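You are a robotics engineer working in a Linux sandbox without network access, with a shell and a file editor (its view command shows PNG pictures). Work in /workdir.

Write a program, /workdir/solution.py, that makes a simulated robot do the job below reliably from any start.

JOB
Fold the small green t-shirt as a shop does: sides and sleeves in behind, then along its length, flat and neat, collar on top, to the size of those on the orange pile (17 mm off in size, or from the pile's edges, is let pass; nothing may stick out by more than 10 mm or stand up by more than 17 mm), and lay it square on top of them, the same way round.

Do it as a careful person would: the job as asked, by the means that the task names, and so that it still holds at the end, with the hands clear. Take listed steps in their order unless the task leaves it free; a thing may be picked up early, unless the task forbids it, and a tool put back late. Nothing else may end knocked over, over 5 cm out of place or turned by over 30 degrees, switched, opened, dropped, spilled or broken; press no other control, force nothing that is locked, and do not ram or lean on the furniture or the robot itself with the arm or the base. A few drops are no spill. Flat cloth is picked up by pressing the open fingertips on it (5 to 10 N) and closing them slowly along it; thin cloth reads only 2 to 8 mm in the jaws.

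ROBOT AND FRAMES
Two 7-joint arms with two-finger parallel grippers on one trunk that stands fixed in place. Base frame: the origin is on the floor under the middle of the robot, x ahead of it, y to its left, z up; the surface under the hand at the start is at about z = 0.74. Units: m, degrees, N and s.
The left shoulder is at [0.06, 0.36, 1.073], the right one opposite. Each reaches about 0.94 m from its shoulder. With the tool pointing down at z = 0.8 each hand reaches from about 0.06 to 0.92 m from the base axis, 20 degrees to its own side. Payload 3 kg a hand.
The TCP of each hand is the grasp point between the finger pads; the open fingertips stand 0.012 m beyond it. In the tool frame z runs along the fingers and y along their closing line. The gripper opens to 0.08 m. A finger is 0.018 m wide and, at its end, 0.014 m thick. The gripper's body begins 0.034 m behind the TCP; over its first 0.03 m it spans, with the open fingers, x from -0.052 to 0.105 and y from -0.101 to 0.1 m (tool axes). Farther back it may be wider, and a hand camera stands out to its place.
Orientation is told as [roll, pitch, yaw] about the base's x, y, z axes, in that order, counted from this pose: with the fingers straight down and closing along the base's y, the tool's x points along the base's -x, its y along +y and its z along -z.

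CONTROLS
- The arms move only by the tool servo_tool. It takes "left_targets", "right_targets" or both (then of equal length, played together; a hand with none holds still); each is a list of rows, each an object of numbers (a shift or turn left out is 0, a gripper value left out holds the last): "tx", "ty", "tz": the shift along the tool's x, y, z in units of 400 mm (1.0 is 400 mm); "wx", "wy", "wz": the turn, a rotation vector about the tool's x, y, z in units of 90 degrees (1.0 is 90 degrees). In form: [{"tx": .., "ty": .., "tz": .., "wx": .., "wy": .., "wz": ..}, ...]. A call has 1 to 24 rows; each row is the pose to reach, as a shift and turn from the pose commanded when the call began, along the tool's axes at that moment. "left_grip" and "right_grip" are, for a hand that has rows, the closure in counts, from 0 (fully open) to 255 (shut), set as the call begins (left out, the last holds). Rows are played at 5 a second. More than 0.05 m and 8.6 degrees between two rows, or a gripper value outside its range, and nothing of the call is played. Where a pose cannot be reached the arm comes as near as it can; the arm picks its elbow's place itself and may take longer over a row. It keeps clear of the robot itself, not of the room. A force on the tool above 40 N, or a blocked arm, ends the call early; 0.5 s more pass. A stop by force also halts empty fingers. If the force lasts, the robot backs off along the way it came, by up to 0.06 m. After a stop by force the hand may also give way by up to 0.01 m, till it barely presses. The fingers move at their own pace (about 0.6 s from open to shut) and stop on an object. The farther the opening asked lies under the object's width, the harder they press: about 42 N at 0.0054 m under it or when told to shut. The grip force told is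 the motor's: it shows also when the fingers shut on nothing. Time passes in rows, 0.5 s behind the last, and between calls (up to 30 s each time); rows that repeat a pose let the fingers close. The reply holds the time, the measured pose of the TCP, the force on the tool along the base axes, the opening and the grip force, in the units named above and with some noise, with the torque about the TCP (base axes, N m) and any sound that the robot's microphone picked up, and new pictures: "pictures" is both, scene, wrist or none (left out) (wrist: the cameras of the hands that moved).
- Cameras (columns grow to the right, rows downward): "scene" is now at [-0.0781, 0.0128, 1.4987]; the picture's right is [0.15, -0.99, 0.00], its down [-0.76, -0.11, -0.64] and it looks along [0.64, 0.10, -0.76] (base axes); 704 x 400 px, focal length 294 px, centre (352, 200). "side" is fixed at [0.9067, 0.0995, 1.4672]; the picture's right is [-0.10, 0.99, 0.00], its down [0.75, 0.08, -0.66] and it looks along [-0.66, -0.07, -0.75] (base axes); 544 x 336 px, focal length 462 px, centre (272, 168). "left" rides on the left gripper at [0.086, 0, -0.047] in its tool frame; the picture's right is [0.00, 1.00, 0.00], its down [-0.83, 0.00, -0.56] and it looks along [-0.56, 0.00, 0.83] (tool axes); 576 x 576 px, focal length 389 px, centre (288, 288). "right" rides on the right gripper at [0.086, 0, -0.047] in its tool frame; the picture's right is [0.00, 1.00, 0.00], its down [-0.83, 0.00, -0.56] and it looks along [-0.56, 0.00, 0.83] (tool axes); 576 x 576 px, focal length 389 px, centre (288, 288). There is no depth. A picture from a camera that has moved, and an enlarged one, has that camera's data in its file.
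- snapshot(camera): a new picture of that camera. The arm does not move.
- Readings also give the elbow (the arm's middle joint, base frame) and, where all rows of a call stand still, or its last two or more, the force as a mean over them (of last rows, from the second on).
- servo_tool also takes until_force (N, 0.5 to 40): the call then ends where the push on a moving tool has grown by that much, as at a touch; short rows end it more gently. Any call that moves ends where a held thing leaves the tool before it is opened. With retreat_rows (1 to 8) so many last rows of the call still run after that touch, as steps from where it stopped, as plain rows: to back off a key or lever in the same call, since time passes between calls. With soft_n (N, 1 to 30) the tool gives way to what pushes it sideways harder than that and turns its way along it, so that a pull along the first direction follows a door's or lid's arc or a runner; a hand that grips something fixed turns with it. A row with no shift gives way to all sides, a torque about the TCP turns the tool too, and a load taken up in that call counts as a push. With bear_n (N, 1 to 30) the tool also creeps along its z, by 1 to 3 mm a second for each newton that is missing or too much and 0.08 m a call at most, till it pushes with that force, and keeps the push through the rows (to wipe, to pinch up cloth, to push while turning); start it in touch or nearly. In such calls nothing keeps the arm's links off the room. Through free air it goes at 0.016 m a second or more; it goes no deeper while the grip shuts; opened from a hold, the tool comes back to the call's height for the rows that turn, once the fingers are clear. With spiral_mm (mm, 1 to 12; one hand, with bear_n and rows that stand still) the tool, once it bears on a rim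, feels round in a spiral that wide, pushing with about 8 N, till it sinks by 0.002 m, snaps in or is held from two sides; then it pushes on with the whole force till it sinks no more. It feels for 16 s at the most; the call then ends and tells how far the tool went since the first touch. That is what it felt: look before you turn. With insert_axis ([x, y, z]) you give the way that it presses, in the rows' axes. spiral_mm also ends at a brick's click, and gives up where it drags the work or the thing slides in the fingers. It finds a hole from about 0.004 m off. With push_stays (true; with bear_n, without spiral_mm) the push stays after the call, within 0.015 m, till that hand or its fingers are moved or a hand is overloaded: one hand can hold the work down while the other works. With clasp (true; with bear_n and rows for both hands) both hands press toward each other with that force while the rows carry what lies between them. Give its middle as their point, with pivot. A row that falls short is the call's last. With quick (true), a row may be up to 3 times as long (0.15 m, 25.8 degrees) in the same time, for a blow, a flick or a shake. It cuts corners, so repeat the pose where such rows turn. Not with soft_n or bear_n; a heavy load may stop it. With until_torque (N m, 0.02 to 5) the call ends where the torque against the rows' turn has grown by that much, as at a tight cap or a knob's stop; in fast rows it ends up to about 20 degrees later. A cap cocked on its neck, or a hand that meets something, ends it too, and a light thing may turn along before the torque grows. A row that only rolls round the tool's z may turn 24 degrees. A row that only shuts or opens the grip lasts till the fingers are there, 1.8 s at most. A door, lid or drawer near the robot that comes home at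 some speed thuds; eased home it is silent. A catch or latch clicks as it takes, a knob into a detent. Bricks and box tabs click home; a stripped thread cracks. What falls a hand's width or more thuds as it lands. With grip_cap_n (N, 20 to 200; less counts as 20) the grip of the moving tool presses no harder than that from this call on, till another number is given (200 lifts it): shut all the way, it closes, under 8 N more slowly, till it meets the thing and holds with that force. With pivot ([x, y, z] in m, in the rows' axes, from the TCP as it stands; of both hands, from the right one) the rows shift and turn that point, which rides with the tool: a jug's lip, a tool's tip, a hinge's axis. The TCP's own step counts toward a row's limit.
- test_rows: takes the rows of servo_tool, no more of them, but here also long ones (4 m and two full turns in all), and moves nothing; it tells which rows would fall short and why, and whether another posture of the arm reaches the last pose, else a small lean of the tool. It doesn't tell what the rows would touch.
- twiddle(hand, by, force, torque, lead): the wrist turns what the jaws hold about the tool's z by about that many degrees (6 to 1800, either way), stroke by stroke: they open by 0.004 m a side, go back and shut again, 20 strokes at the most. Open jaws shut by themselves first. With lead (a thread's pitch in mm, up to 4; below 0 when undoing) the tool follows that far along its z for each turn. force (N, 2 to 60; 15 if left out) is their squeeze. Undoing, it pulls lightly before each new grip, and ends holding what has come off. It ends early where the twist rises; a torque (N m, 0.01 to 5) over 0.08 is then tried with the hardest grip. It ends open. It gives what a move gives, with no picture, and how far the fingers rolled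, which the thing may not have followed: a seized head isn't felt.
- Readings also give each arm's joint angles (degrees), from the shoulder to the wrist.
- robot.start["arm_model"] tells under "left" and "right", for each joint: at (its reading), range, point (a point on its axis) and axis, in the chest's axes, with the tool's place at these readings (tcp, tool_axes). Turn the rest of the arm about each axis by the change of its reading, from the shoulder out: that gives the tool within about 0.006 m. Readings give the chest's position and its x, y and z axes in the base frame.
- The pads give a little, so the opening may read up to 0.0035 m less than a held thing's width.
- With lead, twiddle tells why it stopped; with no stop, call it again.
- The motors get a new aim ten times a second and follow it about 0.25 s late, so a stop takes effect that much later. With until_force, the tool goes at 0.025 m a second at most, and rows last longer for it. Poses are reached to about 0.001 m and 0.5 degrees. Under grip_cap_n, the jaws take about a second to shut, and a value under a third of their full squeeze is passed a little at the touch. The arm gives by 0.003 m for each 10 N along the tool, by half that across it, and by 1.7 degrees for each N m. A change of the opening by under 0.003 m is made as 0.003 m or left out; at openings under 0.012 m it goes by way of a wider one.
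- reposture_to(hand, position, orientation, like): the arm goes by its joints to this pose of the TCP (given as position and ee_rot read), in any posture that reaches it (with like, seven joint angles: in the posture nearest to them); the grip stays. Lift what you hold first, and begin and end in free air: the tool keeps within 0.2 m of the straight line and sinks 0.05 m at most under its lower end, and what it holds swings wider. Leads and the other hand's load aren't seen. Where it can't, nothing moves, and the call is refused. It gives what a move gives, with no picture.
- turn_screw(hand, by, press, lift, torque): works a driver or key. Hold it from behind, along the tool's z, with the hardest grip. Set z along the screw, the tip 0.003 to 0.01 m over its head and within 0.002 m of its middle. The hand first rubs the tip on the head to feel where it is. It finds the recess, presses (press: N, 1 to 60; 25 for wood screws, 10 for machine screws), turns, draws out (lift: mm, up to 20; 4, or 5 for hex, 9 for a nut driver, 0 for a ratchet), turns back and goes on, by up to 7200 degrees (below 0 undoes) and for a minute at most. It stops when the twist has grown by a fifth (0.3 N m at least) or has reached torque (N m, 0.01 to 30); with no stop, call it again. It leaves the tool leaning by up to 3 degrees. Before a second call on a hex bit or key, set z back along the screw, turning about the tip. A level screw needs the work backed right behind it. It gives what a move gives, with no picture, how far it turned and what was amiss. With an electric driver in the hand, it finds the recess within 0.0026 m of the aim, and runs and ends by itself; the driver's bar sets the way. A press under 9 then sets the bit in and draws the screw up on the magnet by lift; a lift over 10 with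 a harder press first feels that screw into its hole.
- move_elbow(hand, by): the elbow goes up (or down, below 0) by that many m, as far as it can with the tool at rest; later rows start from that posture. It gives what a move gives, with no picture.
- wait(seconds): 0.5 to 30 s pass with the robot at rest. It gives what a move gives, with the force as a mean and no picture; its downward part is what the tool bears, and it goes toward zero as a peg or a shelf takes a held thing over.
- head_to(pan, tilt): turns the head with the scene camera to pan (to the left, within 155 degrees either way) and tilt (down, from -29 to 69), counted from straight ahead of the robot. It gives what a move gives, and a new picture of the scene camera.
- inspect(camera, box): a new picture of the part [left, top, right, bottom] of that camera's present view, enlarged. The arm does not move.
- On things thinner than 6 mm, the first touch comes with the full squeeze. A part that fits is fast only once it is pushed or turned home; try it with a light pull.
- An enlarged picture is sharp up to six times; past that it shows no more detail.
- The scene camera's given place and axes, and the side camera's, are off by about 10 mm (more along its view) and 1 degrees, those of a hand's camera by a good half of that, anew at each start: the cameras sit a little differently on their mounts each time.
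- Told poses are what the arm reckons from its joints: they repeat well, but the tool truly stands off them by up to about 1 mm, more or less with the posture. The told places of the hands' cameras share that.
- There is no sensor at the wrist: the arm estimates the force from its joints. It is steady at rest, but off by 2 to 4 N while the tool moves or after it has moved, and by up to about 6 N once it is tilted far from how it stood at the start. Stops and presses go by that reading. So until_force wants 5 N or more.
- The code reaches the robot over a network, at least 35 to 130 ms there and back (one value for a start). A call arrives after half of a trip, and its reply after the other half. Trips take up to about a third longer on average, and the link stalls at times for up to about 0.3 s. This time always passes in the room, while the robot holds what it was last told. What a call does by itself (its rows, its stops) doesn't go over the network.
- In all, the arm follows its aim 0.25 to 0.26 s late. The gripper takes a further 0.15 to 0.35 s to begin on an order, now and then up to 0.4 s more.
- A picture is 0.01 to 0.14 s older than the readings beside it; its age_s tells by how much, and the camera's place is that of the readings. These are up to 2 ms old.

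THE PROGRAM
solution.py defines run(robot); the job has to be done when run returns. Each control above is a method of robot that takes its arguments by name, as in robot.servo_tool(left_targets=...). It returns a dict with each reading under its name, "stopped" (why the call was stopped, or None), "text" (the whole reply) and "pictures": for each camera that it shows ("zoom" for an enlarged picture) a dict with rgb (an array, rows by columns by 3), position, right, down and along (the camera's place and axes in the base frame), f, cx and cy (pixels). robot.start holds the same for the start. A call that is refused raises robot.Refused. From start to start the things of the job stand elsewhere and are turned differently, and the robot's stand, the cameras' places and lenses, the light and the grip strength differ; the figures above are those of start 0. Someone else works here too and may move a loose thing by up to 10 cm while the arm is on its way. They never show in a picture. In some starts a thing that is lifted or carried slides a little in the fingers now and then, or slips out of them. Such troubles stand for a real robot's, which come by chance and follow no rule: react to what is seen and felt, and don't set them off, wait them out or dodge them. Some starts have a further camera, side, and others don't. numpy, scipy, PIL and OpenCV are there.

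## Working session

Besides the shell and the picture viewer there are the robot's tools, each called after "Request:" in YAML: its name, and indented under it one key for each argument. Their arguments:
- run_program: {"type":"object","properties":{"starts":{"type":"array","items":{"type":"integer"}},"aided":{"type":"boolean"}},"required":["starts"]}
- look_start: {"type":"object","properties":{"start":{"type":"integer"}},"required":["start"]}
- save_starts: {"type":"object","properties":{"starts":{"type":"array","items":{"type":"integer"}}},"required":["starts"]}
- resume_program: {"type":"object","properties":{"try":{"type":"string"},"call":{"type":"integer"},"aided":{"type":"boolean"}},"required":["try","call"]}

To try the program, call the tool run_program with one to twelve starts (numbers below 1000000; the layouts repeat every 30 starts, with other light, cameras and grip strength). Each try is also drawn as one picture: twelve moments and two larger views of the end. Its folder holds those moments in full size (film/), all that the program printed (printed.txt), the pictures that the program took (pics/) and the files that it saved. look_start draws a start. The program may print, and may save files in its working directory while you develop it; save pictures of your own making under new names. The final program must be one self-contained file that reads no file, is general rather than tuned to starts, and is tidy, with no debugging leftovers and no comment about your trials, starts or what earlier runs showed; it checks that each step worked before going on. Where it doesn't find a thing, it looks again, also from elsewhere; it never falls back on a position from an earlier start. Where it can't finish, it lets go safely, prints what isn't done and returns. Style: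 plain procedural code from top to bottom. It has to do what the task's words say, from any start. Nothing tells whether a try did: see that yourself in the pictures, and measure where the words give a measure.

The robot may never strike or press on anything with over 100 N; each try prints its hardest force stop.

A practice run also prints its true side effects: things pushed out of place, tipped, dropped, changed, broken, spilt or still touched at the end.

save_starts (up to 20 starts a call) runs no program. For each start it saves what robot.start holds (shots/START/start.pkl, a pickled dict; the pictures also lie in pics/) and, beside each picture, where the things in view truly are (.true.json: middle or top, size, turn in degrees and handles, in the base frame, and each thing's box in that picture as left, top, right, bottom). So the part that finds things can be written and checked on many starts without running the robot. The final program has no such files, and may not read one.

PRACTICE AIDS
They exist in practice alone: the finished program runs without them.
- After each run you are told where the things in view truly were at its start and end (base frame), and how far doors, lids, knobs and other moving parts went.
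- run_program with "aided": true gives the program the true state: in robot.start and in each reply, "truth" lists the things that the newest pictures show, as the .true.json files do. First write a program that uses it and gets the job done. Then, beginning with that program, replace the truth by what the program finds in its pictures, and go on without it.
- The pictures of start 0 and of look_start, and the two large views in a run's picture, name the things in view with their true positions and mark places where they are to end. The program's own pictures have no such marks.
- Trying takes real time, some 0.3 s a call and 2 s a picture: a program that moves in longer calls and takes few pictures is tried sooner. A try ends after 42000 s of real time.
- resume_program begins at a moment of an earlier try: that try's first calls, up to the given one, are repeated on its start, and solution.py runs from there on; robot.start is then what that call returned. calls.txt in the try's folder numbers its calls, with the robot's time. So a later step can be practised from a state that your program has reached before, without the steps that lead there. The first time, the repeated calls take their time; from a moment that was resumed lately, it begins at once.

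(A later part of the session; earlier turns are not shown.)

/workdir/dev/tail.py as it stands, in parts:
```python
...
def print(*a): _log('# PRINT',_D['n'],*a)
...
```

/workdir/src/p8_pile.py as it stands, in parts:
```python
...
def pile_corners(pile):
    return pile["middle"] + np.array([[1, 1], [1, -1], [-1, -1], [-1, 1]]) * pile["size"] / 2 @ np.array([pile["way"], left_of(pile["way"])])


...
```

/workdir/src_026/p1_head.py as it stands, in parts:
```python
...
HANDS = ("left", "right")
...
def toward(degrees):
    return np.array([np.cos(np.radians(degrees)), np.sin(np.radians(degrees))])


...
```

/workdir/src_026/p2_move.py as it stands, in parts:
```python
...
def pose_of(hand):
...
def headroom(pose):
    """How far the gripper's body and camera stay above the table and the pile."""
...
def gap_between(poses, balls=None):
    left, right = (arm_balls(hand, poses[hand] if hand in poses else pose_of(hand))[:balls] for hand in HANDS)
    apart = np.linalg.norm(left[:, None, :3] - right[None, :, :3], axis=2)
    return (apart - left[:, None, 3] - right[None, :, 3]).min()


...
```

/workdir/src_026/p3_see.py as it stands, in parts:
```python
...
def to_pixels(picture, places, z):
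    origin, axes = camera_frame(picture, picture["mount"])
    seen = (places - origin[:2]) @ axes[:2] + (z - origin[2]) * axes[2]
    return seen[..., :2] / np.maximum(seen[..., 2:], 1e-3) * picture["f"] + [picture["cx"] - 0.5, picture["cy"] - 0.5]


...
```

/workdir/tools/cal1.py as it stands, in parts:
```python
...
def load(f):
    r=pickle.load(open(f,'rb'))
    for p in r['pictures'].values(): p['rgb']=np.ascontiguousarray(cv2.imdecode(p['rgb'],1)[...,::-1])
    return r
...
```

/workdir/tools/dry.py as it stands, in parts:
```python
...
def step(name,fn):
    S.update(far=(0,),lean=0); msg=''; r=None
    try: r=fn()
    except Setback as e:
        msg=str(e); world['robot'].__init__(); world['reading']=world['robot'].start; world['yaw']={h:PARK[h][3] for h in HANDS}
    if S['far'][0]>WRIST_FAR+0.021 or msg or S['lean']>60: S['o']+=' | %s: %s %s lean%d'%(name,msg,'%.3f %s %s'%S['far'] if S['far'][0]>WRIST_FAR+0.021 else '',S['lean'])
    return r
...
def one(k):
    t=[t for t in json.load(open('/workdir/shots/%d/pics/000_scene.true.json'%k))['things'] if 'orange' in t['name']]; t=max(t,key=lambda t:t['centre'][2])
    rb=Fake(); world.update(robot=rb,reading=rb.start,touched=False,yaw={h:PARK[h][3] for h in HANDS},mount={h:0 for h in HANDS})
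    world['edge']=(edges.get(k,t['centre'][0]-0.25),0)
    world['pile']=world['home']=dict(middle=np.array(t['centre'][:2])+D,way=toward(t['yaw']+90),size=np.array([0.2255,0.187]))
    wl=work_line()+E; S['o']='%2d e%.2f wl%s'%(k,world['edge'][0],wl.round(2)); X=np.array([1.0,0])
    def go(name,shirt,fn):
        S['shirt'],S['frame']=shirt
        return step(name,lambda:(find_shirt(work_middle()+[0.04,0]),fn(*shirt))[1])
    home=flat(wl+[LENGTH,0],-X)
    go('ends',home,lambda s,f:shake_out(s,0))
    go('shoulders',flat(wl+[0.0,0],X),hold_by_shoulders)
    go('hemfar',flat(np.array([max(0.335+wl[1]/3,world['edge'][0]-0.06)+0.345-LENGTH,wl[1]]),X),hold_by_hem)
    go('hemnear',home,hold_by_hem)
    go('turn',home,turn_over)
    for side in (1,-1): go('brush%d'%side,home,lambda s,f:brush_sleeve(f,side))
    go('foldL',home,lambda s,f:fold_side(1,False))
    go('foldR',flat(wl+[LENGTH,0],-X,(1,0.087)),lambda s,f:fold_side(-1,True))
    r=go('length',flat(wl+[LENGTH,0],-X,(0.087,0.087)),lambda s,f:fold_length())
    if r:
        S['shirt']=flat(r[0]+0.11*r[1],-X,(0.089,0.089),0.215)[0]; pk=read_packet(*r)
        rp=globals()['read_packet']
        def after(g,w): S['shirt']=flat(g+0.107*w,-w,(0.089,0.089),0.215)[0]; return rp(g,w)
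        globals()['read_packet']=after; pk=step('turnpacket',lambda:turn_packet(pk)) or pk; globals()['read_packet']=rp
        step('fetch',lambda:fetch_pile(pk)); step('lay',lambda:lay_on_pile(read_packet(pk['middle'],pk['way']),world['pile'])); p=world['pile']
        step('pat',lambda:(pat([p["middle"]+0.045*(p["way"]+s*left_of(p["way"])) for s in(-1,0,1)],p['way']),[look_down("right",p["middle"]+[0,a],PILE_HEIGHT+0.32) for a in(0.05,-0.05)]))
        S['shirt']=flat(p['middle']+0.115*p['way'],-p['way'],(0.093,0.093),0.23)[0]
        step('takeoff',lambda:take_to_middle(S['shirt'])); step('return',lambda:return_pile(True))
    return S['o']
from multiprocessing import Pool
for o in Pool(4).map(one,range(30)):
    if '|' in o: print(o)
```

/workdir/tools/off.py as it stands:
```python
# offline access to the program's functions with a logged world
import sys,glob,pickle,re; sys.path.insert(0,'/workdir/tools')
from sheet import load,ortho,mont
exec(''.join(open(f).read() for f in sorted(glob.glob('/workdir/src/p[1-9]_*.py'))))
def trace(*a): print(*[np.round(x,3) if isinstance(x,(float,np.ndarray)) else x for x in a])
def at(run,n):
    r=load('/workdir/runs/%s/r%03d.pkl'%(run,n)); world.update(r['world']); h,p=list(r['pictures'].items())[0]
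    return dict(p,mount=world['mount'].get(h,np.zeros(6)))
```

```bash
cd /workdir && python - <<'E'
import glob,re
for d in sorted(glob.glob('runs/02[3-6]_*')):
    L=open(d+'/log.txt').read().split('\n')
    i=0
    while i<len(L):
        if 'all_in_reach' in L[i]:
            j=i; tests=[]
            while j<len(L) and (not L[j].startswith('[') or 'all_in_reach' in L[j]):
                if 'all_in_reach' in L[j]: tests.append([])
                elif 'TXT' in L[j]: tests[-1].append(L[j].strip()[4:150])
                j+=1
            ok=any('every row' in x for x in tests[-1])
            if not ok or len(tests)>1:
                res=next((l for l in L[j:] if 'PRINT' in l or 'photograph' in l),'')
                print(d[5:],L[i].split()[0],L[i].split()[3].split('<')[-1],len(tests),'OK' if ok else tests[0],'=>',res[:90] if 'PRINT' in res else 'done')
            i=j
        i+=1
E
```

```text
023_start106 [123] persist 2 OK => done
023_start106 [134] persist 4 OK => done
023_start106 [282] persist 3 OK => done
024_start120 [88] turn_over 2 OK => done
024_start120 [120] turn_over 2 OK => done
024_start121 [76] fold_side 2 OK => done
024_start121 [87] fold_side 3 OK => done
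024_start124 [99] fold_side 2 OK => done
024_start124 [110] fold_side 2 OK => done
024_start126 [118] turn_over 2 OK => done
024_start126 [148] turn_over 2 OK => done
024_start126 [196] fold_side 2 OK => done
024_start127 [85] fold_side 2 OK => done
024_start127 [96] fold_side 3 OK => done
024_start131 [114] turn_over 2 OK => done
024_start131 [140] turn_over 2 OK => done
024_start131 [186] fold_side 2 OK => done
024_start131 [197] fold_side 3 OK => done
024_start136 [134] fold_side 2 OK => done
024_start136 [147] fold_side 3 OK => done
024_start139 [116] fold_side 2 OK => done
024_start139 [127] fold_side 2 ['left hand would fall short: row 2, 3, 4, 5, 6, 7, 8, 9, 10, 11, 12 (row 2: joint 7 at its end (1 is at the shoulder); short by 0.065 m and 56.0 de', 'right hand would fall short: row 10, 11, 12 (row 10: the arm would meet the other arm; short by 0.018 m and 2.0 degrees; another posture of the ar'] => done
024_start146 [225] fold_side 2 OK => done
024_start146 [236] fold_side 2 OK => done
025_start152 [248] fold_side 2 OK => done
025_start152 [259] fold_side 3 OK => done
025_start155 [139] fold_side 2 OK => done
025_start155 [152] fold_side 3 OK => done
025_start155 [288] fold_side 3 OK => done
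025_start158 [118] fold_side 2 ['left hand would fall short: row 2, 3, 4, 5, 6, 7, 8, 9, 10, 11, 12 (row 2: joint 7 at its end (1 is at the shoulder); short by 0.068 m and 59.0 de', 'right hand would fall short: row 11 (row 11: the arm would meet the other arm; short by 0.021 m and 2.0 degrees; another posture of the arm reache'] => done
025_start159 [156] turn_over 2 OK => done
025_start159 [447] turn_over 2 OK => done
025_start160 [85] fold_side 2 OK => done
025_start160 [96] fold_side 2 ['left hand would fall short: row 2, 3, 4, 5, 6, 7, 8, 9, 10, 11, 12 (row 2: joint 7 at its end (1 is at the shoulder); short by 0.06 m and 54.0 deg', 'right hand would fall short: row 11, 12 (row 11: the arm would meet the other arm; short by 0.019 m and 2.0 degrees; another posture of the arm re'] => done
025_start160 [253] fold_side 2 OK => done
025_start160 [264] fold_side 2 ['left hand would fall short: row 2, 3, 4, 5, 6, 7, 8, 9, 10, 11, 12 (row 2: joint 7 at its end (1 is at the shoulder); short by 0.059 m and 55.0 de', 'right hand would fall short: row 11, 12 (row 11: the arm would meet the other arm; short by 0.033 m and 4.0 degrees; another posture of the arm re'] => done
025_start160 [385] turn_over 2 OK => done
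025_start161 [230] turn_over 2 OK => done
025_start161 [448] turn_over 2 OK => done
025_start161 [530] fold_side 2 OK => done
025_start161 [541] fold_side 3 OK => done
025_start162 [320] fold_side 2 OK => done
025_start162 [534] fold_side 2 OK => done
025_start162 [545] fold_side 4 OK => done
025_start164 [153] fold_side 2 OK => done
025_start164 [164] fold_side 2 ['left hand would fall short: row 2, 3, 4, 5, 6, 7, 8, 9, 10, 11, 12 (row 2: joint 7 at its end (1 is at the shoulder); short by 0.077 m and 65.0 de', 'right hand would fall short: row 9, 10, 11, 12 (row 9: the arm would meet the other arm; short by 0.01 m and 1.0 degrees; another posture of the a'] => done
025_start164 [281] turn_over 4 ['left hand would fall short: row 3, 6, 7, 8 (row 3: the arm would meet the other arm; short by 0.025 m and 0.0 degrees; another posture of the arm ', 'right hand would fall short: row 3 (row 3: the arm would meet the other arm; short by 0.025 m and 0.0 degrees; another posture of the arm reaches '] => # PRINT 285 Spreading the shirt: a move was stopped: stopped in row 14 (left hand): the ar
025_start164 [293] turn_over 4 ['left hand would fall short: row 3, 6, 7, 8 (row 3: the arm would meet the other arm; short by 0.013 m and 0.0 degrees; another posture of the arm ', 'right hand would fall short: row 3 (row 3: the arm would meet the other arm; short by 0.013 m and 0.0 degrees; another posture of the arm reaches '] => # PRINT 297 Spreading the shirt: a move was stopped: stopped in row 14 (left hand): the ar
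025_start164 [305] turn_over 4 ['left hand would fall short: row 3, 6, 7, 8 (row 3: the arm would meet the other arm; short by 0.013 m and 0.0 degrees; another posture of the arm ', 'right hand would fall short: row 3 (row 3: the arm would meet the other arm; short by 0.013 m and 0.0 degrees; another posture of the arm reaches '] => # PRINT 309 Spreading the shirt: a move was stopped: stopped in row 11 (left hand): the ar
025_start164 [317] turn_over 4 ['left hand would fall short: row 3, 6, 7, 8 (row 3: the arm would meet the other arm; short by 0.013 m and 0.0 degrees; another posture of the arm ', 'right hand would fall short: row 3 (row 3: the arm would meet the other arm; short by 0.013 m and 0.0 degrees; another posture of the arm reaches '] => # PRINT 321 Spreading the shirt: a move was stopped: stopped in row 12 (left hand): the ar
025_start164 [329] turn_over 4 ['left hand would fall short: row 3, 6, 7, 8 (row 3: the arm would meet the other arm; short by 0.013 m and 0.0 degrees; another posture of the arm ', 'right hand would fall short: row 3 (row 3: the arm would meet the other arm; short by 0.013 m and 0.0 degrees; another posture of the arm reaches '] => # PRINT 333 Spreading the shirt: a move was stopped: stopped in row 13 (left hand): the ar
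025_start164 [341] turn_over 4 ['left hand would fall short: row 3, 6, 7, 8 (row 3: the arm would meet the other arm; short by 0.013 m and 0.0 degrees; another posture of the arm ', 'right hand would fall short: row 3 (row 3: the arm would meet the other arm; short by 0.013 m and 0.0 degrees; another posture of the arm reaches '] => # PRINT 350 Spreading the shirt: a move was stopped: stopped in row 19 (left hand): the ar
025_start164 [358] turn_over 4 ['left hand would fall short: row 3, 6, 7, 8 (row 3: the arm would meet the other arm; short by 0.013 m and 0.0 degrees; another posture of the arm ', 'right hand would fall short: row 3 (row 3: the arm would meet the other arm; short by 0.013 m and 0.0 degrees; another posture of the arm reaches '] => # PRINT 362 Spreading the shirt: a move was stopped: stopped in row 12 (left hand): the ar
025_start164 [370] turn_over 4 ['left hand would fall short: row 3, 6, 7, 8 (row 3: the arm would meet the other arm; short by 0.013 m and 0.0 degrees; another posture of the arm ', 'right hand would fall short: row 3 (row 3: the arm would meet the other arm; short by 0.013 m and 0.0 degrees; another posture of the arm reaches '] => # PRINT 379 Spreading the shirt: a move was stopped: stopped in row 19 (left hand): the ar
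025_start164 [387] turn_over 4 ['left hand would fall short: row 3, 6, 7, 8 (row 3: the arm would meet the other arm; short by 0.013 m and 0.0 degrees; another posture of the arm ', 'right hand would fall short: row 3 (row 3: the arm would meet the other arm; short by 0.013 m and 0.0 degrees; another posture of the arm reaches '] => # PRINT 396 Spreading the shirt: a hand fell short of its place.
025_start164 [404] turn_over 4 ['left hand would fall short: row 3, 6, 7, 8 (row 3: the arm would meet the other arm; short by 0.013 m and 0.0 degrees; another posture of the arm ', 'right hand would fall short: row 3 (row 3: the arm would meet the other arm; short by 0.013 m and 0.0 degrees; another posture of the arm reaches '] => # PRINT 408 Spreading the shirt: a move was stopped: stopped in row 14 (left hand): the ar
025_start164 [416] turn_over 4 ['left hand would fall short: row 3, 6, 7, 8 (row 3: the arm would meet the other arm; short by 0.013 m and 0.0 degrees; another posture of the arm ', 'right hand would fall short: row 3 (row 3: the arm would meet the other arm; short by 0.013 m and 0.0 degrees; another posture of the arm reaches '] => # PRINT 420 Spreading the shirt: a move was stopped: stopped in row 13 (left hand): the ar
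025_start164 [428] turn_over 4 ['left hand would fall short: row 3, 6, 7 (row 3: the arm would meet the other arm; short by 0.013 m and 0.0 degrees; another posture of the arm rea', 'right hand would fall short: row 3 (row 3: the arm would meet the other arm; short by 0.013 m and 0.0 degrees; another posture of the arm reaches '] => # PRINT 437 Spreading the shirt: a move was stopped: stopped in row 19 (left hand): the ar
025_start164 [445] turn_over 4 ['left hand would fall short: row 3, 6, 7, 8 (row 3: the arm would meet the other arm; short by 0.013 m and 0.0 degrees; another posture of the arm ', 'right hand would fall short: row 3 (row 3: the arm would meet the other arm; short by 0.013 m and 0.0 degrees; another posture of the arm reaches '] => # PRINT 449 Spreading the shirt: a move was stopped: stopped in row 11 (left hand): the ar
025_start164 [457] turn_over 4 ['left hand would fall short: row 3, 6, 7, 8 (row 3: the arm would meet the other arm; short by 0.013 m and 0.0 degrees; another posture of the arm ', 'right hand would fall short: row 3 (row 3: the arm would meet the other arm; short by 0.013 m and 0.0 degrees; another posture of the arm reaches '] => # PRINT 466 Spreading the shirt: a move was stopped: stopped in row 19 (left hand): the ar
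025_start164 [474] turn_over 4 ['left hand would fall short: row 3, 6, 7, 8 (row 3: the arm would meet the other arm; short by 0.013 m and 0.0 degrees; another posture of the arm ', 'right hand would fall short: row 3 (row 3: the arm would meet the other arm; short by 0.013 m and 0.0 degrees; another posture of the arm reaches '] => # PRINT 483 Spreading the shirt: a hand fell short of its place.
025_start164 [491] turn_over 4 ['left hand would fall short: row 3, 6, 7, 8 (row 3: the arm would meet the other arm; short by 0.013 m and 0.0 degrees; another posture of the arm ', 'right hand would fall short: row 3 (row 3: the arm would meet the other arm; short by 0.013 m and 0.0 degrees; another posture of the arm reaches '] => # PRINT 495 Spreading the shirt: a move was stopped: stopped in row 14 (left hand): the ar
025_start164 [503] turn_over 4 ['left hand would fall short: row 3, 6, 7, 8 (row 3: the arm would meet the other arm; short by 0.013 m and 0.0 degrees; another posture of the arm ', 'right hand would fall short: row 3 (row 3: the arm would meet the other arm; short by 0.013 m and 0.0 degrees; another posture of the arm reaches '] => # PRINT 507 Spreading the shirt: a move was stopped: stopped in row 13 (left hand): the ar
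025_start164 [524] turn_over 4 ['left hand would fall short: row 3, 6, 7, 8 (row 3: the arm would meet the other arm; short by 0.013 m and 0.0 degrees; another posture of the arm ', 'right hand would fall short: row 3 (row 3: the arm would meet the other arm; short by 0.013 m and 0.0 degrees; another posture of the arm reaches '] => # PRINT 528 Spreading the shirt: a move was stopped: stopped in row 13 (left hand): the ar
025_start164 [536] turn_over 4 ['left hand would fall short: row 3, 6, 7, 8 (row 3: the arm would meet the other arm; short by 0.013 m and 0.0 degrees; another posture of the arm ', 'right hand would fall short: row 3 (row 3: the arm would meet the other arm; short by 0.013 m and 0.0 degrees; another posture of the arm reaches '] => # PRINT 540 Spreading the shirt: a move was stopped: stopped in row 14 (left hand): the ar
025_start164 [548] turn_over 4 ['left hand would fall short: row 3, 6, 7, 8 (row 3: the arm would meet the other arm; short by 0.013 m and 0.0 degrees; another posture of the arm ', 'right hand would fall short: row 3 (row 3: the arm would meet the other arm; short by 0.013 m and 0.0 degrees; another posture of the arm reaches '] => # PRINT 557 Spreading the shirt: a move was stopped: stopped in row 19 (left hand): the ar
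025_start164 [565] turn_over 4 ['left hand would fall short: row 3, 6, 7, 8 (row 3: the arm would meet the other arm; short by 0.013 m and 0.0 degrees; another posture of the arm ', 'right hand would fall short: row 3 (row 3: the arm would meet the other arm; short by 0.013 m and 0.0 degrees; another posture of the arm reaches '] => # PRINT 574 Spreading the shirt: a move was stopped: stopped in row 19 (left hand): the ar
025_start164 [582] turn_over 4 ['left hand would fall short: row 3, 6, 7, 8 (row 3: the arm would meet the other arm; short by 0.013 m and 0.0 degrees; another posture of the arm ', 'right hand would fall short: row 3 (row 3: the arm would meet the other arm; short by 0.013 m and 0.0 degrees; another posture of the arm reaches '] => # PRINT 586 Spreading the shirt: a move was stopped: stopped in row 12 (left hand): the ar
025_start164 [594] turn_over 4 ['left hand would fall short: row 3, 6, 7 (row 3: the arm would meet the other arm; short by 0.013 m and 0.0 degrees; another posture of the arm rea', 'right hand would fall short: row 3 (row 3: the arm would meet the other arm; short by 0.013 m and 0.0 degrees; another posture of the arm reaches '] => # PRINT 603 Spreading the shirt: a move was stopped: stopped in row 19 (left hand): the ar
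025_start164 [611] turn_over 4 ['left hand would fall short: row 3, 6, 7, 8 (row 3: the arm would meet the other arm; short by 0.013 m and 0.0 degrees; another posture of the arm ', 'right hand would fall short: row 3 (row 3: the arm would meet the other arm; short by 0.013 m and 0.0 degrees; another posture of the arm reaches '] => # PRINT 620 Spreading the shirt: a move was stopped: stopped in row 19 (left hand): the ar
025_start164 [628] turn_over 4 ['left hand would fall short: row 3, 6, 7, 8 (row 3: the arm would meet the other arm; short by 0.013 m and 0.0 degrees; another posture of the arm ', 'right hand would fall short: row 3 (row 3: the arm would meet the other arm; short by 0.013 m and 0.0 degrees; another posture of the arm reaches '] => # PRINT 637 Spreading the shirt: a move was stopped: stopped in row 19 (left hand): the ar
025_start164 [645] turn_over 4 ['left hand would fall short: row 3, 6, 7, 8 (row 3: the arm would meet the other arm; short by 0.013 m and 0.0 degrees; another posture of the arm ', 'right hand would fall short: row 3 (row 3: the arm would meet the other arm; short by 0.013 m and 0.0 degrees; another posture of the arm reaches '] => # PRINT 649 Spreading the shirt: a move was stopped: stopped in row 11 (left hand): the ar
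025_start164 [657] turn_over 4 ['left hand would fall short: row 3, 6, 7, 8 (row 3: the arm would meet the other arm; short by 0.013 m and 0.0 degrees; another posture of the arm ', 'right hand would fall short: row 3 (row 3: the arm would meet the other arm; short by 0.013 m and 0.0 degrees; another posture of the arm reaches '] => # PRINT 666 Spreading the shirt: a move was stopped: stopped in row 19 (left hand): the ar
025_start164 [674] turn_over 4 ['left hand would fall short: row 3, 6, 7, 8 (row 3: the arm would meet the other arm; short by 0.013 m and 0.0 degrees; another posture of the arm ', 'right hand would fall short: row 3 (row 3: the arm would meet the other arm; short by 0.013 m and 0.0 degrees; another posture of the arm reaches '] => # PRINT 683 Spreading the shirt: a hand fell short of its place.
025_start164 [691] turn_over 4 ['left hand would fall short: row 3, 6, 7, 8 (row 3: the arm would meet the other arm; short by 0.013 m and 0.0 degrees; another posture of the arm ', 'right hand would fall short: row 3 (row 3: the arm would meet the other arm; short by 0.013 m and 0.0 degrees; another posture of the arm reaches '] => # PRINT 700 Spreading the shirt: a move was stopped: stopped in row 19 (left hand): the ar
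025_start164 [708] turn_over 4 ['left hand would fall short: row 3, 6, 7 (row 3: the arm would meet the other arm; short by 0.013 m and 0.0 degrees; another posture of the arm rea', 'right hand would fall short: row 3 (row 3: the arm would meet the other arm; short by 0.013 m and 0.0 degrees; another posture of the arm reaches '] => # PRINT 717 Spreading the shirt: a move was stopped: stopped in row 19 (left hand): the ar
025_start164 [725] turn_over 4 ['left hand would fall short: row 3, 6, 7, 8 (row 3: the arm would meet the other arm; short by 0.013 m and 0.0 degrees; another posture of the arm ', 'right hand would fall short: row 3 (row 3: the arm would meet the other arm; short by 0.013 m and 0.0 degrees; another posture of the arm reaches '] => # PRINT 729 Spreading the shirt: a move was stopped: stopped in row 11 (left hand): the ar
025_start164 [737] turn_over 4 ['left hand would fall short: row 3, 6, 7 (row 3: the arm would meet the other arm; short by 0.013 m and 0.0 degrees; another posture of the arm rea', 'right hand would fall short: row 3 (row 3: the arm would meet the other arm; short by 0.013 m and 0.0 degrees; another posture of the arm reaches '] => # PRINT 746 Spreading the shirt: a hand fell short of its place.
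025_start164 [754] turn_over 4 ['left hand would fall short: row 3, 6, 7, 8 (row 3: the arm would meet the other arm; short by 0.013 m and 0.0 degrees; another posture of the arm ', 'right hand would fall short: row 3 (row 3: the arm would meet the other arm; short by 0.013 m and 0.0 degrees; another posture of the arm reaches '] => # PRINT 758 Spreading the shirt: a move was stopped: stopped in row 13 (left hand): the ar
025_start164 [766] turn_over 4 ['left hand would fall short: row 3, 6, 7, 8 (row 3: the arm would meet the other arm; short by 0.013 m and 0.0 degrees; another posture of the arm ', 'right hand would fall short: row 3 (row 3: the arm would meet the other arm; short by 0.013 m and 0.0 degrees; another posture of the arm reaches '] => # PRINT 775 Spreading the shirt: a move was stopped: stopped in row 19 (left hand): the ar
025_start164 [783] turn_over 4 ['left hand would fall short: row 3, 6, 7, 8 (row 3: the arm would meet the other arm; short by 0.013 m and 0.0 degrees; another posture of the arm ', 'right hand would fall short: row 3 (row 3: the arm would meet the other arm; short by 0.013 m and 0.0 degrees; another posture of the arm reaches '] => # PRINT 792 Spreading the shirt: a move was stopped: stopped in row 19 (left hand): the ar
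025_start164 [800] turn_over 4 ['left hand would fall short: row 3, 6, 7, 8 (row 3: the arm would meet the other arm; short by 0.013 m and 0.0 degrees; another posture of the arm ', 'right hand would fall short: row 3 (row 3: the arm would meet the other arm; short by 0.013 m and 0.0 degrees; another posture of the arm reaches '] => # PRINT 809 Spreading the shirt: a move was stopped: stopped in row 19 (left hand): the ar
025_start164 [817] turn_over 4 ['left hand would fall short: row 3, 6, 7 (row 3: the arm would meet the other arm; short by 0.013 m and 0.0 degrees; another posture of the arm rea', 'right hand would fall short: row 3 (row 3: the arm would meet the other arm; short by 0.013 m and 0.0 degrees; another posture of the arm reaches '] => # PRINT 826 Spreading the shirt: a hand fell short of its place.
025_start165 [76] fold_side 2 OK => done
025_start165 [89] fold_side 3 OK => done
025_start165 [289] turn_over 2 OK => done
025_start165 [353] fold_side 2 OK => done
025_start165 [364] fold_side 2 OK => done
025_start168 [83] fold_side 2 OK => done
025_start168 [94] fold_side 4 OK => done
025_start168 [310] turn_over 2 OK => done
025_start171 [292] turn_over 2 OK => done
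025_start171 [577] fold_side 2 OK => done
025_start171 [588] fold_side 3 OK => done
026_start188 [108] fold_side 2 OK => done
026_start188 [121] fold_side 2 ['left hand would fall short: row 2, 3, 4, 5, 6, 7, 8, 9, 10, 11, 12 (row 2: joint 7 at its end (1 is at the shoulder); short by 0.063 m and 58.0 de', 'right hand would fall short: row 10, 11, 12 (row 10: the arm would meet the other arm; short by 0.028 m and 3.0 degrees; another posture of the ar'] => done
026_start193 [78] fold_side 2 OK => done
026_start193 [89] fold_side 2 ['left hand would fall short: row 2, 3, 4, 5, 6, 7, 8, 9, 10, 11, 12 (row 2: joint 7 at its end (1 is at the shoulder); short by 0.061 m and 53.0 de', 'right hand would fall short: row 11, 12 (row 11: the arm would meet the other arm; short by 0.011 m and 1.0 degrees; another posture of the arm re'] => done
026_start194 [224] turn_over 4 ['left hand would fall short: row 3, 6, 7, 8 (row 3: the arm would meet the other arm; short by 0.013 m and 0.0 degrees; another posture of the arm ', 'right hand would fall short: row 3 (row 3: the arm would meet the other arm; short by 0.013 m and 0.0 degrees; another posture of the arm reaches '] => # PRINT 228 Spreading the shirt: a move was stopped: stopped in row 12 (left hand): the ar
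026_start194 [236] turn_over 2 OK => # PRINT 238 Spreading the shirt: a move was stopped: stopped in row 12 (left hand): the ar
026_start197 [90] fold_side 2 OK => done
026_start197 [103] fold_side 2 ['left hand would fall short: row 2, 3, 4, 5, 6, 7, 8, 9, 10, 11, 12 (row 2: joint 7 at its end (1 is at the shoulder); short by 0.059 m and 53.0 de', 'right hand would fall short: row 11, 12 (row 11: the arm would meet the other arm; short by 0.011 m and 1.0 degrees; another posture of the arm re'] => done
026_start197 [190] fold_side 2 OK => done
026_start197 [201] fold_side 2 ['left hand would fall short: row 2, 3, 4, 5, 6, 7, 8, 9, 10, 11, 12 (row 2: joint 7 at its end (1 is at the shoulder); short by 0.064 m and 54.0 de', 'right hand would fall short: row 11 (row 11: the arm would meet the other arm; short by 0.01 m and 0.0 degrees; another posture of the arm reaches'] => done
026_start202 [101] fold_side 2 OK => done
026_start202 [112] fold_side 2 ['left hand would fall short: row 2, 3, 4, 5, 6, 7, 8, 9, 10, 11, 12 (row 2: joint 7 at its end (1 is at the shoulder); short by 0.064 m and 55.0 de', 'right hand would fall short: row 12 (row 12: the arm would meet the other arm; short by 0.029 m and 2.0 degrees; another posture of the arm reache'] => done
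026_start203 [100] fold_side 2 OK => done
026_start204 [78] fold_side 2 OK => done
026_start204 [89] fold_side 2 ['left hand would fall short: row 2, 3, 4, 5, 6, 7, 8, 9, 10, 11, 12 (row 2: joint 7 at its end (1 is at the shoulder); short by 0.063 m and 55.0 de', 'right hand would fall short: row 11, 12 (row 11: the arm would meet the other arm; short by 0.026 m and 3.0 degrees; another posture of the arm re'] => done
026_start205 [120] fold_side 2 OK => done
026_start205 [133] fold_side 2 ['left hand would fall short: row 2, 3, 4, 5, 6, 7, 8, 9, 10, 11, 12 (row 2: joint 7 at its end (1 is at the shoulder); short by 0.069 m and 60.0 de', 'right hand would fall short: row 10 (row 10: the arm would meet the other arm; short by 0.008 m and 1.0 degrees; another posture of the arm reache'] => done
026_start205 [254] fold_side 2 ['left hand would fall short: row 2, 3, 4, 5, 6, 7, 8, 9, 10, 11, 12 (row 2: joint 7 at its end (1 is at the shoulder); short by 0.067 m and 59.0 de', 'right hand would fall short: row 11 (row 11: the arm would meet the other arm; short by 0.019 m and 3.0 degrees; another posture of the arm reache'] => done
026_start207 [114] fold_side 2 OK => done
026_start207 [127] fold_side 2 ['left hand would fall short: row 2, 3, 4, 5, 6, 7, 8, 9, 10, 11, 12 (row 2: joint 7 at its end (1 is at the shoulder); short by 0.064 m and 56.0 de', 'right hand would fall short: row 12 (row 12: the arm would meet the other arm; short by 0.036 m and 4.0 degrees; another posture of the arm reache'] => done
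026_start209 [93] fold_side 2 OK => done
026_start209 [106] fold_side 3 OK => done
026_start209 [306] turn_over 2 OK => done
```

```bash
cd /workdir && sed -i "s/touched=False,yaw={h:PARK/touched=False,allowed=np.ones(3),yaw={h:PARK/; s/Pool(4)/Pool(2)/" tools/dry.py && time python tools/dry.py 2>&1 | tail -32 | cut -c1-330
```

```text
 4 e0.32 wl[0.42 0.13] | hemfar:   lean73 | hemnear:   lean74
 6 e0.42 wl[0.46 0.05] | hemfar:   lean74 | hemnear:   lean73
 8 e0.42 wl[0.46 0.05] | hemfar:   lean74 | hemnear:   lean74
 9 e0.42 wl[0.46 0.06] | hemfar:   lean74 | hemnear:   lean74
10 e0.42 wl[0.46 0.05] | hemfar:   lean74 | hemnear:   lean74
11 e0.42 wl[0.46 0.13] | hemfar:  0.722 right [ 0.94 -0.02  1.18] lean74 | hemnear:  0.722 right [ 0.94 -0.02  1.18] lean74 | brush-1: a sleeve lies out of reach  lean0 | foldR: a hand would strike the table or the pile  lean19
14 e0.52 wl[0.54 0.05] | hemfar:   lean73 | hemnear:   lean73 | brush-1: a sleeve lies out of reach  lean0 | foldL: a hand would strike the table or the pile  lean19 | foldR: the hands would meet  lean23 | fetch:  0.708 right [ 0.83 -0.27  0.76] lean0 | takeoff: the cloth lies out of reach  lean0 | return:  0.708 right [ 0.82 -0
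15 e0.37 wl[0.42 0.13] | hemfar:   lean69 | hemnear:   lean70
18 e0.32 wl[0.42 0.11] | hemnear:   lean60
19 e0.42 wl[0.47 0.05] | hemfar:   lean74 | hemnear:   lean74
23 e0.32 wl[0.42 0.17] | hemfar:   lean74 | hemnear:   lean74
25 e0.42 wl[0.46 0.05] | hemfar:   lean73 | hemnear:   lean74
26 e0.42 wl[0.46 0.17] | hemfar:  0.738 right [0.94 0.02 1.18] lean74 | hemnear:  0.738 right [0.94 0.02 1.18] lean74 | brush-1: a sleeve lies out of reach  lean0 | foldR: a hand would strike the table or the pile  lean19
29 e0.42 wl[0.46 0.09] | hemfar:  0.714 right [ 0.94 -0.05  1.18] lean74 | hemnear:  0.713 right [ 0.94 -0.05  1.18] lean74
real	0m19.510s
user	0m36.555s
sys	0m0.155s
```

```bash
cd /workdir && python - <<'E'
s=open('tools/dry.py').read()
s=s.replace("from multiprocessing import Pool\nfor o in Pool(2).map(one,range(30)):\n    if '|' in o: print(o)","if __name__=='__main__' and 'NOMAIN' not in globals():\n  from multiprocessing import Pool\n  for o in Pool(2).map(one,range(30)):\n    if '|' in o: print(o)")
s=s.replace("        msg=str(e);","        if 'NOMAIN' in globals(): import traceback; print(name,[f.name for f in traceback.extract_tb(e.__traceback__)][3:],pose_of('left').round(3),pose_of('right').round(3))\n        msg=str(e);")
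open('tools/dry.py','w').write(s)
E
cat > /tmp/d1.py <<'E'
NOMAIN=1
exec(open('/workdir/tools/dry.py').read())
np.set_printoptions(suppress=True,linewidth=200)
_a=all_in_reach
def all_in_reach(paths):
    print('  plan',*['%s %s>%s hr%.3f'%(h[0],p[2][[0,1,3,4,5]].round(2),p[-1][[0,1,4,5]].round(2),min(headroom(q) for q in p[2:])) for h,p in paths.items()],'gap%.3f'%min(gap_between({h:paths[h][i] for h in HANDS}) for i in range(2,len(paths['left']))))
    return False
for k in (0,8,11,14,26): print(one(k))
E
python /tmp/d1.py | cut -c1-260
```

```text
  plan l [ 0.73 -0.06  0.   12.    0.  ]>[ 0.73  0.25 12.    0.  ] hr0.027 r [ 0.44 -0.06  0.   20.    0.  ]>[ 0.44  0.25 20.    0.  ] hr0.012 gap0.041
  plan l [   0.73   -0.06 -180.     12.      0.  ]>[ 0.73  0.25 12.    0.  ] hr0.038 r [ 0.44 -0.06  0.   20.    0.  ]>[ 0.44  0.25 20.    0.  ] hr0.012 gap0.041
  plan r [ 0.73 -0.06  0.    0.    0.  ]>[ 0.73  0.25 54.75 49.79] hr-0.059 l [ 0.44 -0.06  0.   20.    0.  ]>[ 0.44  0.25 20.    0.  ] hr0.012 gap0.043
  plan r [  0.73  -0.06 180.    -0.     0.  ]>[ 0.73  0.25 54.75 49.79] hr-0.059 l [ 0.44 -0.06  0.   20.    0.  ]>[ 0.44  0.25 20.    0.  ] hr0.012 gap0.043
  plan l [0.73 0.3  0.   0.   0.  ]>[0.73 0.06 0.   0.  ] hr0.050 r [ 0.44  0.22  0.   20.    0.  ]>[ 0.44  0.12 20.    0.  ] hr0.012 gap0.057
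  plan l [   0.73    0.3  -180.     -0.     -0.  ]>[ 0.73  0.06  0.   -0.  ] hr0.050 r [ 0.44  0.22  0.   20.    0.  ]>[ 0.44  0.12 20.    0.  ] hr0.012 gap0.057
  plan r [ 0.73 -0.14  0.    0.    0.  ]>[0.73 0.09 9.98 6.66] hr0.045 l [ 0.44 -0.06  0.   20.    0.  ]>[ 0.44  0.08 20.    0.  ] hr0.012 gap0.109
  plan r [  0.73  -0.14 180.    -0.     0.  ]>[0.73 0.09 9.98 6.66] hr0.048 l [ 0.44 -0.06  0.   20.    0.  ]>[ 0.44  0.08 20.    0.  ] hr0.012 gap0.109
 0 e0.32 wl[0.42 0.08]
  plan l [ 0.73 -0.09  0.   20.    0.  ]>[ 0.73  0.22 20.    0.  ] hr0.012 r [ 0.48 -0.09  0.   20.    0.  ]>[ 0.48  0.22 20.    0.  ] hr0.012 gap0.011
  plan l [   0.73   -0.09 -180.     20.      0.  ]>[ 0.73  0.22 20.    0.  ] hr0.030 r [ 0.48 -0.09  0.   20.    0.  ]>[ 0.48  0.22 20.    0.  ] hr0.012 gap0.011
  plan r [ 0.73 -0.09  0.    0.    0.  ]>[ 0.73  0.22 55.95 48.43] hr-0.061 l [ 0.48 -0.09  0.   20.    0.  ]>[ 0.48  0.22 20.    0.  ] hr0.012 gap0.019
  plan r [  0.73  -0.09 180.    -0.     0.  ]>[ 0.73  0.22 55.95 48.43] hr-0.058 l [ 0.48 -0.09  0.   20.    0.  ]>[ 0.48  0.22 20.    0.  ] hr0.012 gap0.019
  plan l [0.77 0.27 0.   0.   0.  ]>[ 0.77  0.03  5.45 -2.5 ] hr0.050 r [ 0.48  0.19  0.   20.    0.  ]>[ 0.48  0.09 20.    0.  ] hr0.012 gap0.031
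  plan l [   0.77    0.27 -180.     -0.     -0.  ]>[ 0.77  0.03  5.45 -2.5 ] hr0.050 r [ 0.48  0.19  0.   20.    0.  ]>[ 0.48  0.09 20.    0.  ] hr0.012 gap0.031
  plan r [ 0.77 -0.17  0.    0.    0.  ]>[ 0.77  0.06 17.26 10.11] hr0.030 l [ 0.48 -0.09  0.   20.    0.  ]>[ 0.48  0.05 20.    0.  ] hr0.012 gap0.086
  plan r [  0.77  -0.17 180.    -0.     0.  ]>[ 0.77  0.06 17.26 10.11] hr0.037 l [ 0.48 -0.09  0.   20.    0.  ]>[ 0.48  0.05 20.    0.  ] hr0.012 gap0.086
 8 e0.42 wl[0.46 0.05] | hemfar:   lean74 | hemnear:   lean74
  plan l [ 0.73 -0.01  0.    4.    0.  ]>[0.73 0.3  4.   0.  ] hr0.043 r [ 0.48 -0.01  0.   20.    0.  ]>[ 0.48  0.3  20.    0.  ] hr0.012 gap0.029
  plan l [   0.73   -0.01 -180.      4.      0.  ]>[0.73 0.3  4.   0.  ] hr0.046 r [ 0.48 -0.01  0.   20.    0.  ]>[ 0.48  0.3  20.    0.  ] hr0.012 gap0.029
  plan r [ 0.73 -0.01  0.    0.    0.  ]>[ 0.73  0.3  52.83 51.82] hr-0.061 l [ 0.48 -0.01  0.   20.    0.  ]>[ 0.48  0.3  20.    0.  ] hr0.012 gap0.040
  plan r [  0.73  -0.01 180.    -0.     0.  ]>[ 0.73  0.3  52.83 51.82] hr-0.061 l [ 0.48 -0.01  0.   20.    0.  ]>[ 0.48  0.3  20.    0.  ] hr0.012 gap0.040
brush-1 ['brush_sleeve'] [   0.59     0.127    1.173 -180.      34.       0.   ] [ 0.4  -0.52  1.05 60.    0.   -0.  ]
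  plan l [0.77 0.35 0.   0.   0.  ]>[0.77 0.11 0.   0.  ] hr0.050 r [ 0.48  0.27  0.   20.    0.  ]>[ 0.48  0.17 20.    0.  ] hr0.012 gap0.027
  plan l [   0.77    0.35 -180.     -0.     -0.  ]>[ 0.77  0.11  0.   -0.  ] hr0.050 r [ 0.48  0.27  0.   20.    0.  ]>[ 0.48  0.17 20.    0.  ] hr0.012 gap0.027
  plan r [ 0.77 -0.1   0.    0.    0.  ]>[ 0.77  0.13 60.77 42.23] hr-0.052 l [ 0.48 -0.01  0.   20.    0.  ]>[ 0.48  0.13 20.    0.  ] hr0.012 gap0.039
  plan r [  0.77  -0.1  180.    -0.     0.  ]>[ 0.77  0.13 60.77 42.23] hr-0.039 l [ 0.48 -0.01  0.   20.    0.  ]>[ 0.48  0.13 20.    0.  ] hr0.012 gap0.039
foldR ['fold_side', 'carry_side', 'carry', 'move'] [ 0.48  -0.012  0.76   0.    20.    -0.   ] [ 0.77  -0.097  0.76   0.    -0.    -0.   ]
11 e0.42 wl[0.46 0.13] | hemfar:  0.722 right [ 0.94 -0.02  1.18] lean74 | hemnear:  0.722 right [ 0.94 -0.02  1.18] lean74 | brush-1: a sleeve lies out of reach  lean0 | foldR: a hand would strike the table or the pile  lean19
  plan l [ 0.73 -0.09  0.   20.    0.  ]>[ 0.73  0.22 20.    0.  ] hr0.012 r [ 0.56 -0.09  0.   20.    0.  ]>[ 0.56  0.22 20.    0.  ] hr0.012 gap-0.044
  plan l [   0.73   -0.09 -180.     20.      0.  ]>[ 0.73  0.22 20.    0.  ] hr0.030 r [ 0.56 -0.09  0.   20.    0.  ]>[ 0.56  0.22 20.    0.  ] hr0.012 gap-0.044
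  plan r [ 0.73 -0.09  0.    0.    0.  ]>[ 0.73  0.22 55.95 48.43] hr-0.061 l [ 0.56 -0.09  0.   20.    0.  ]>[ 0.56  0.22 20.    0.  ] hr0.012 gap-0.016
  plan r [  0.73  -0.09 180.    -0.     0.  ]>[ 0.73  0.22 55.95 48.43] hr-0.058 l [ 0.56 -0.09  0.   20.    0.  ]>[ 0.56  0.22 20.    0.  ] hr0.012 gap-0.016
brush-1 ['brush_sleeve'] [   0.673    0.05     1.173 -180.      34.       0.   ] [ 0.4  -0.52  1.05 60.   -0.   -0.  ]
  plan l [ 0.85  0.27  0.   12.    0.  ]>[  0.85   0.03  80.43 -28.18] hr-0.075 r [ 0.56  0.19  0.   20.    0.  ]>[ 0.56  0.09 20.    0.  ] hr0.012 gap-0.020
  plan l [   0.85    0.27 -180.     12.      0.  ]>[  0.85   0.03  80.43 -28.18] hr-0.032 r [ 0.56  0.19  0.   20.    0.  ]>[ 0.56  0.09 20.    0.  ] hr0.012 gap-0.020
foldL ['fold_side', 'carry_side', 'carry', 'move'] [ 0.854  0.274  0.76   0.    12.     0.   ] [ 0.563  0.189  0.76   0.    20.    -0.   ]
  plan r [  0.85  -0.17 165.    23.18  -6.21]>[ 0.85  0.06 88.7  28.19] hr-0.051 l [ 0.56 -0.09  0.   20.    0.  ]>[ 0.56  0.05 20.    0.  ] hr0.012 gap-0.014
  plan r [ 0.85 -0.17 30.   17.32 10.  ]>[ 0.85  0.06 82.84 44.4 ] hr-0.076 l [ 0.56 -0.09  0.   20.    0.  ]>[ 0.56  0.05 20.    0.  ] hr0.012 gap0.008
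foldR ['fold_side', 'carry_side', 'carry', 'move'] [ 0.563 -0.089  0.76   0.    20.     0.   ] [  0.853  -0.174   0.76  165.     23.182  -6.212]
takeoff ['pinch'] [  0.4    0.52   1.05 -60.     0.    -0.  ] [  0.708  -0.2     1.015 180.     34.      0.   ]
14 e0.52 wl[0.54 0.05] | hemfar:   lean73 | hemnear:   lean73 | brush-1: a sleeve lies out of reach  lean0 | foldL: a hand would strike the table or the pile  lean19 | foldR: the hands would meet  lean23 | fetch:  0.708 right [ 0.83 -0.27  0.76] lean0 | takeof
  plan l [0.73 0.03 0.   0.   0.  ]>[0.73 0.34 0.   0.  ] hr0.050 r [ 0.48  0.03  0.   20.    0.  ]>[ 0.48  0.34 25.12  8.59] hr0.002 gap0.028
  plan l [   0.73    0.03 -180.     -0.      0.  ]>[0.73 0.34 0.   0.  ] hr0.050 r [ 0.48  0.03  0.   20.    0.  ]>[ 0.48  0.34 25.12  8.59] hr0.002 gap0.028
  plan r [0.73 0.03 0.   4.   0.  ]>[ 0.73  0.34 55.19 53.44] hr-0.063 l [ 0.48  0.03  0.   20.    0.  ]>[ 0.48  0.34 20.    0.  ] hr0.012 gap0.040
  plan r [  0.73   0.03 180.     4.    -0.  ]>[ 0.73  0.34 55.19 53.44] hr-0.063 l [ 0.48  0.03  0.   20.    0.  ]>[ 0.48  0.34 20.    0.  ] hr0.012 gap0.040
brush-1 ['brush_sleeve'] [   0.591    0.169    1.173 -180.      34.       0.   ] [ 0.4  -0.52  1.05 60.    0.    0.  ]
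  plan l [0.77 0.39 0.   0.   0.  ]>[0.77 0.15 0.   0.  ] hr0.050 r [ 0.48  0.31  0.   20.    0.  ]>[ 0.48  0.21 20.    0.  ] hr0.012 gap0.029
  plan l [   0.77    0.39 -180.     -0.     -0.  ]>[ 0.77  0.15  0.   -0.  ] hr0.050 r [ 0.48  0.31  0.   20.    0.  ]>[ 0.48  0.21 20.    0.  ] hr0.012 gap0.029
  plan r [ 0.77 -0.05  0.    4.    0.  ]>[ 0.77  0.18 63.08 44.55] hr-0.055 l [ 0.48  0.03  0.   20.    0.  ]>[ 0.48  0.17 20.    0.  ] hr0.012 gap0.038
  plan r [  0.77  -0.05 180.     4.    -0.  ]>[ 0.77  0.18 63.08 44.55] hr-0.042 l [ 0.48  0.03  0.   20.    0.  ]>[ 0.48  0.17 20.    0.  ] hr0.012 gap0.038
foldR ['fold_side', 'carry_side', 'carry', 'move'] [ 0.48  0.03  0.76  0.   20.   -0.  ] [ 0.77  -0.055  0.76   0.     4.    -0.   ]
26 e0.42 wl[0.46 0.17] | hemfar:  0.738 right [0.94 0.02 1.18] lean74 | hemnear:  0.738 right [0.94 0.02 1.18] lean74 | brush-1: a sleeve lies out of reach  lean0 | foldR: a hand would strike the table or the pile  lean19
```

```bash
cd /workdir && cat > /tmp/p1.py <<'E'
exec(open('/workdir/tools/off.py').read())
ims=[]
for run,n in (('026_start197',226),('026_start203',34),('026_start204',32),('026_start188',167)):
    p=at(run,n); r=load('/workdir/runs/%s/r%03d.pkl'%(run,n))
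    im=cv2.resize(p['rgb'][...,::-1].copy(),None,fx=3,fy=3,interpolation=cv2.INTER_CUBIC)
    for t,c in zip([t for t in r['truth'] if 'orange' in t['name']],((255,0,0),(0,160,0))):
        q=pile_corners({'middle':np.array(t['centre'][:2]),'way':toward(t['yaw']+90),'size':np.array([0.229,0.189])})
        px=(to_pixels(p,q,t['centre'][2])+0.5)*3; cv2.polylines(im,[px.astype(np.int32)],True,c,1); m=px.mean(0).astype(int)
    im=cv2.copyMakeBorder(im,400,400,400,400,0)[m[1]:m[1]+800,m[0]:m[0]+800]; ims.append(im)
cv2.imwrite('view/p1.png',np.vstack([np.hstack(ims[:2]),np.hstack(ims[2:])])[::1])
E
python /tmp/p1.py; python -c "
import cv2;i=cv2.imread('/workdir/view/p1.png');cv2.imwrite('/workdir/view/p1.png',cv2.resize(i,(1100,1100),interpolation=cv2.INTER_AREA))"
```

```text
(no output)
```

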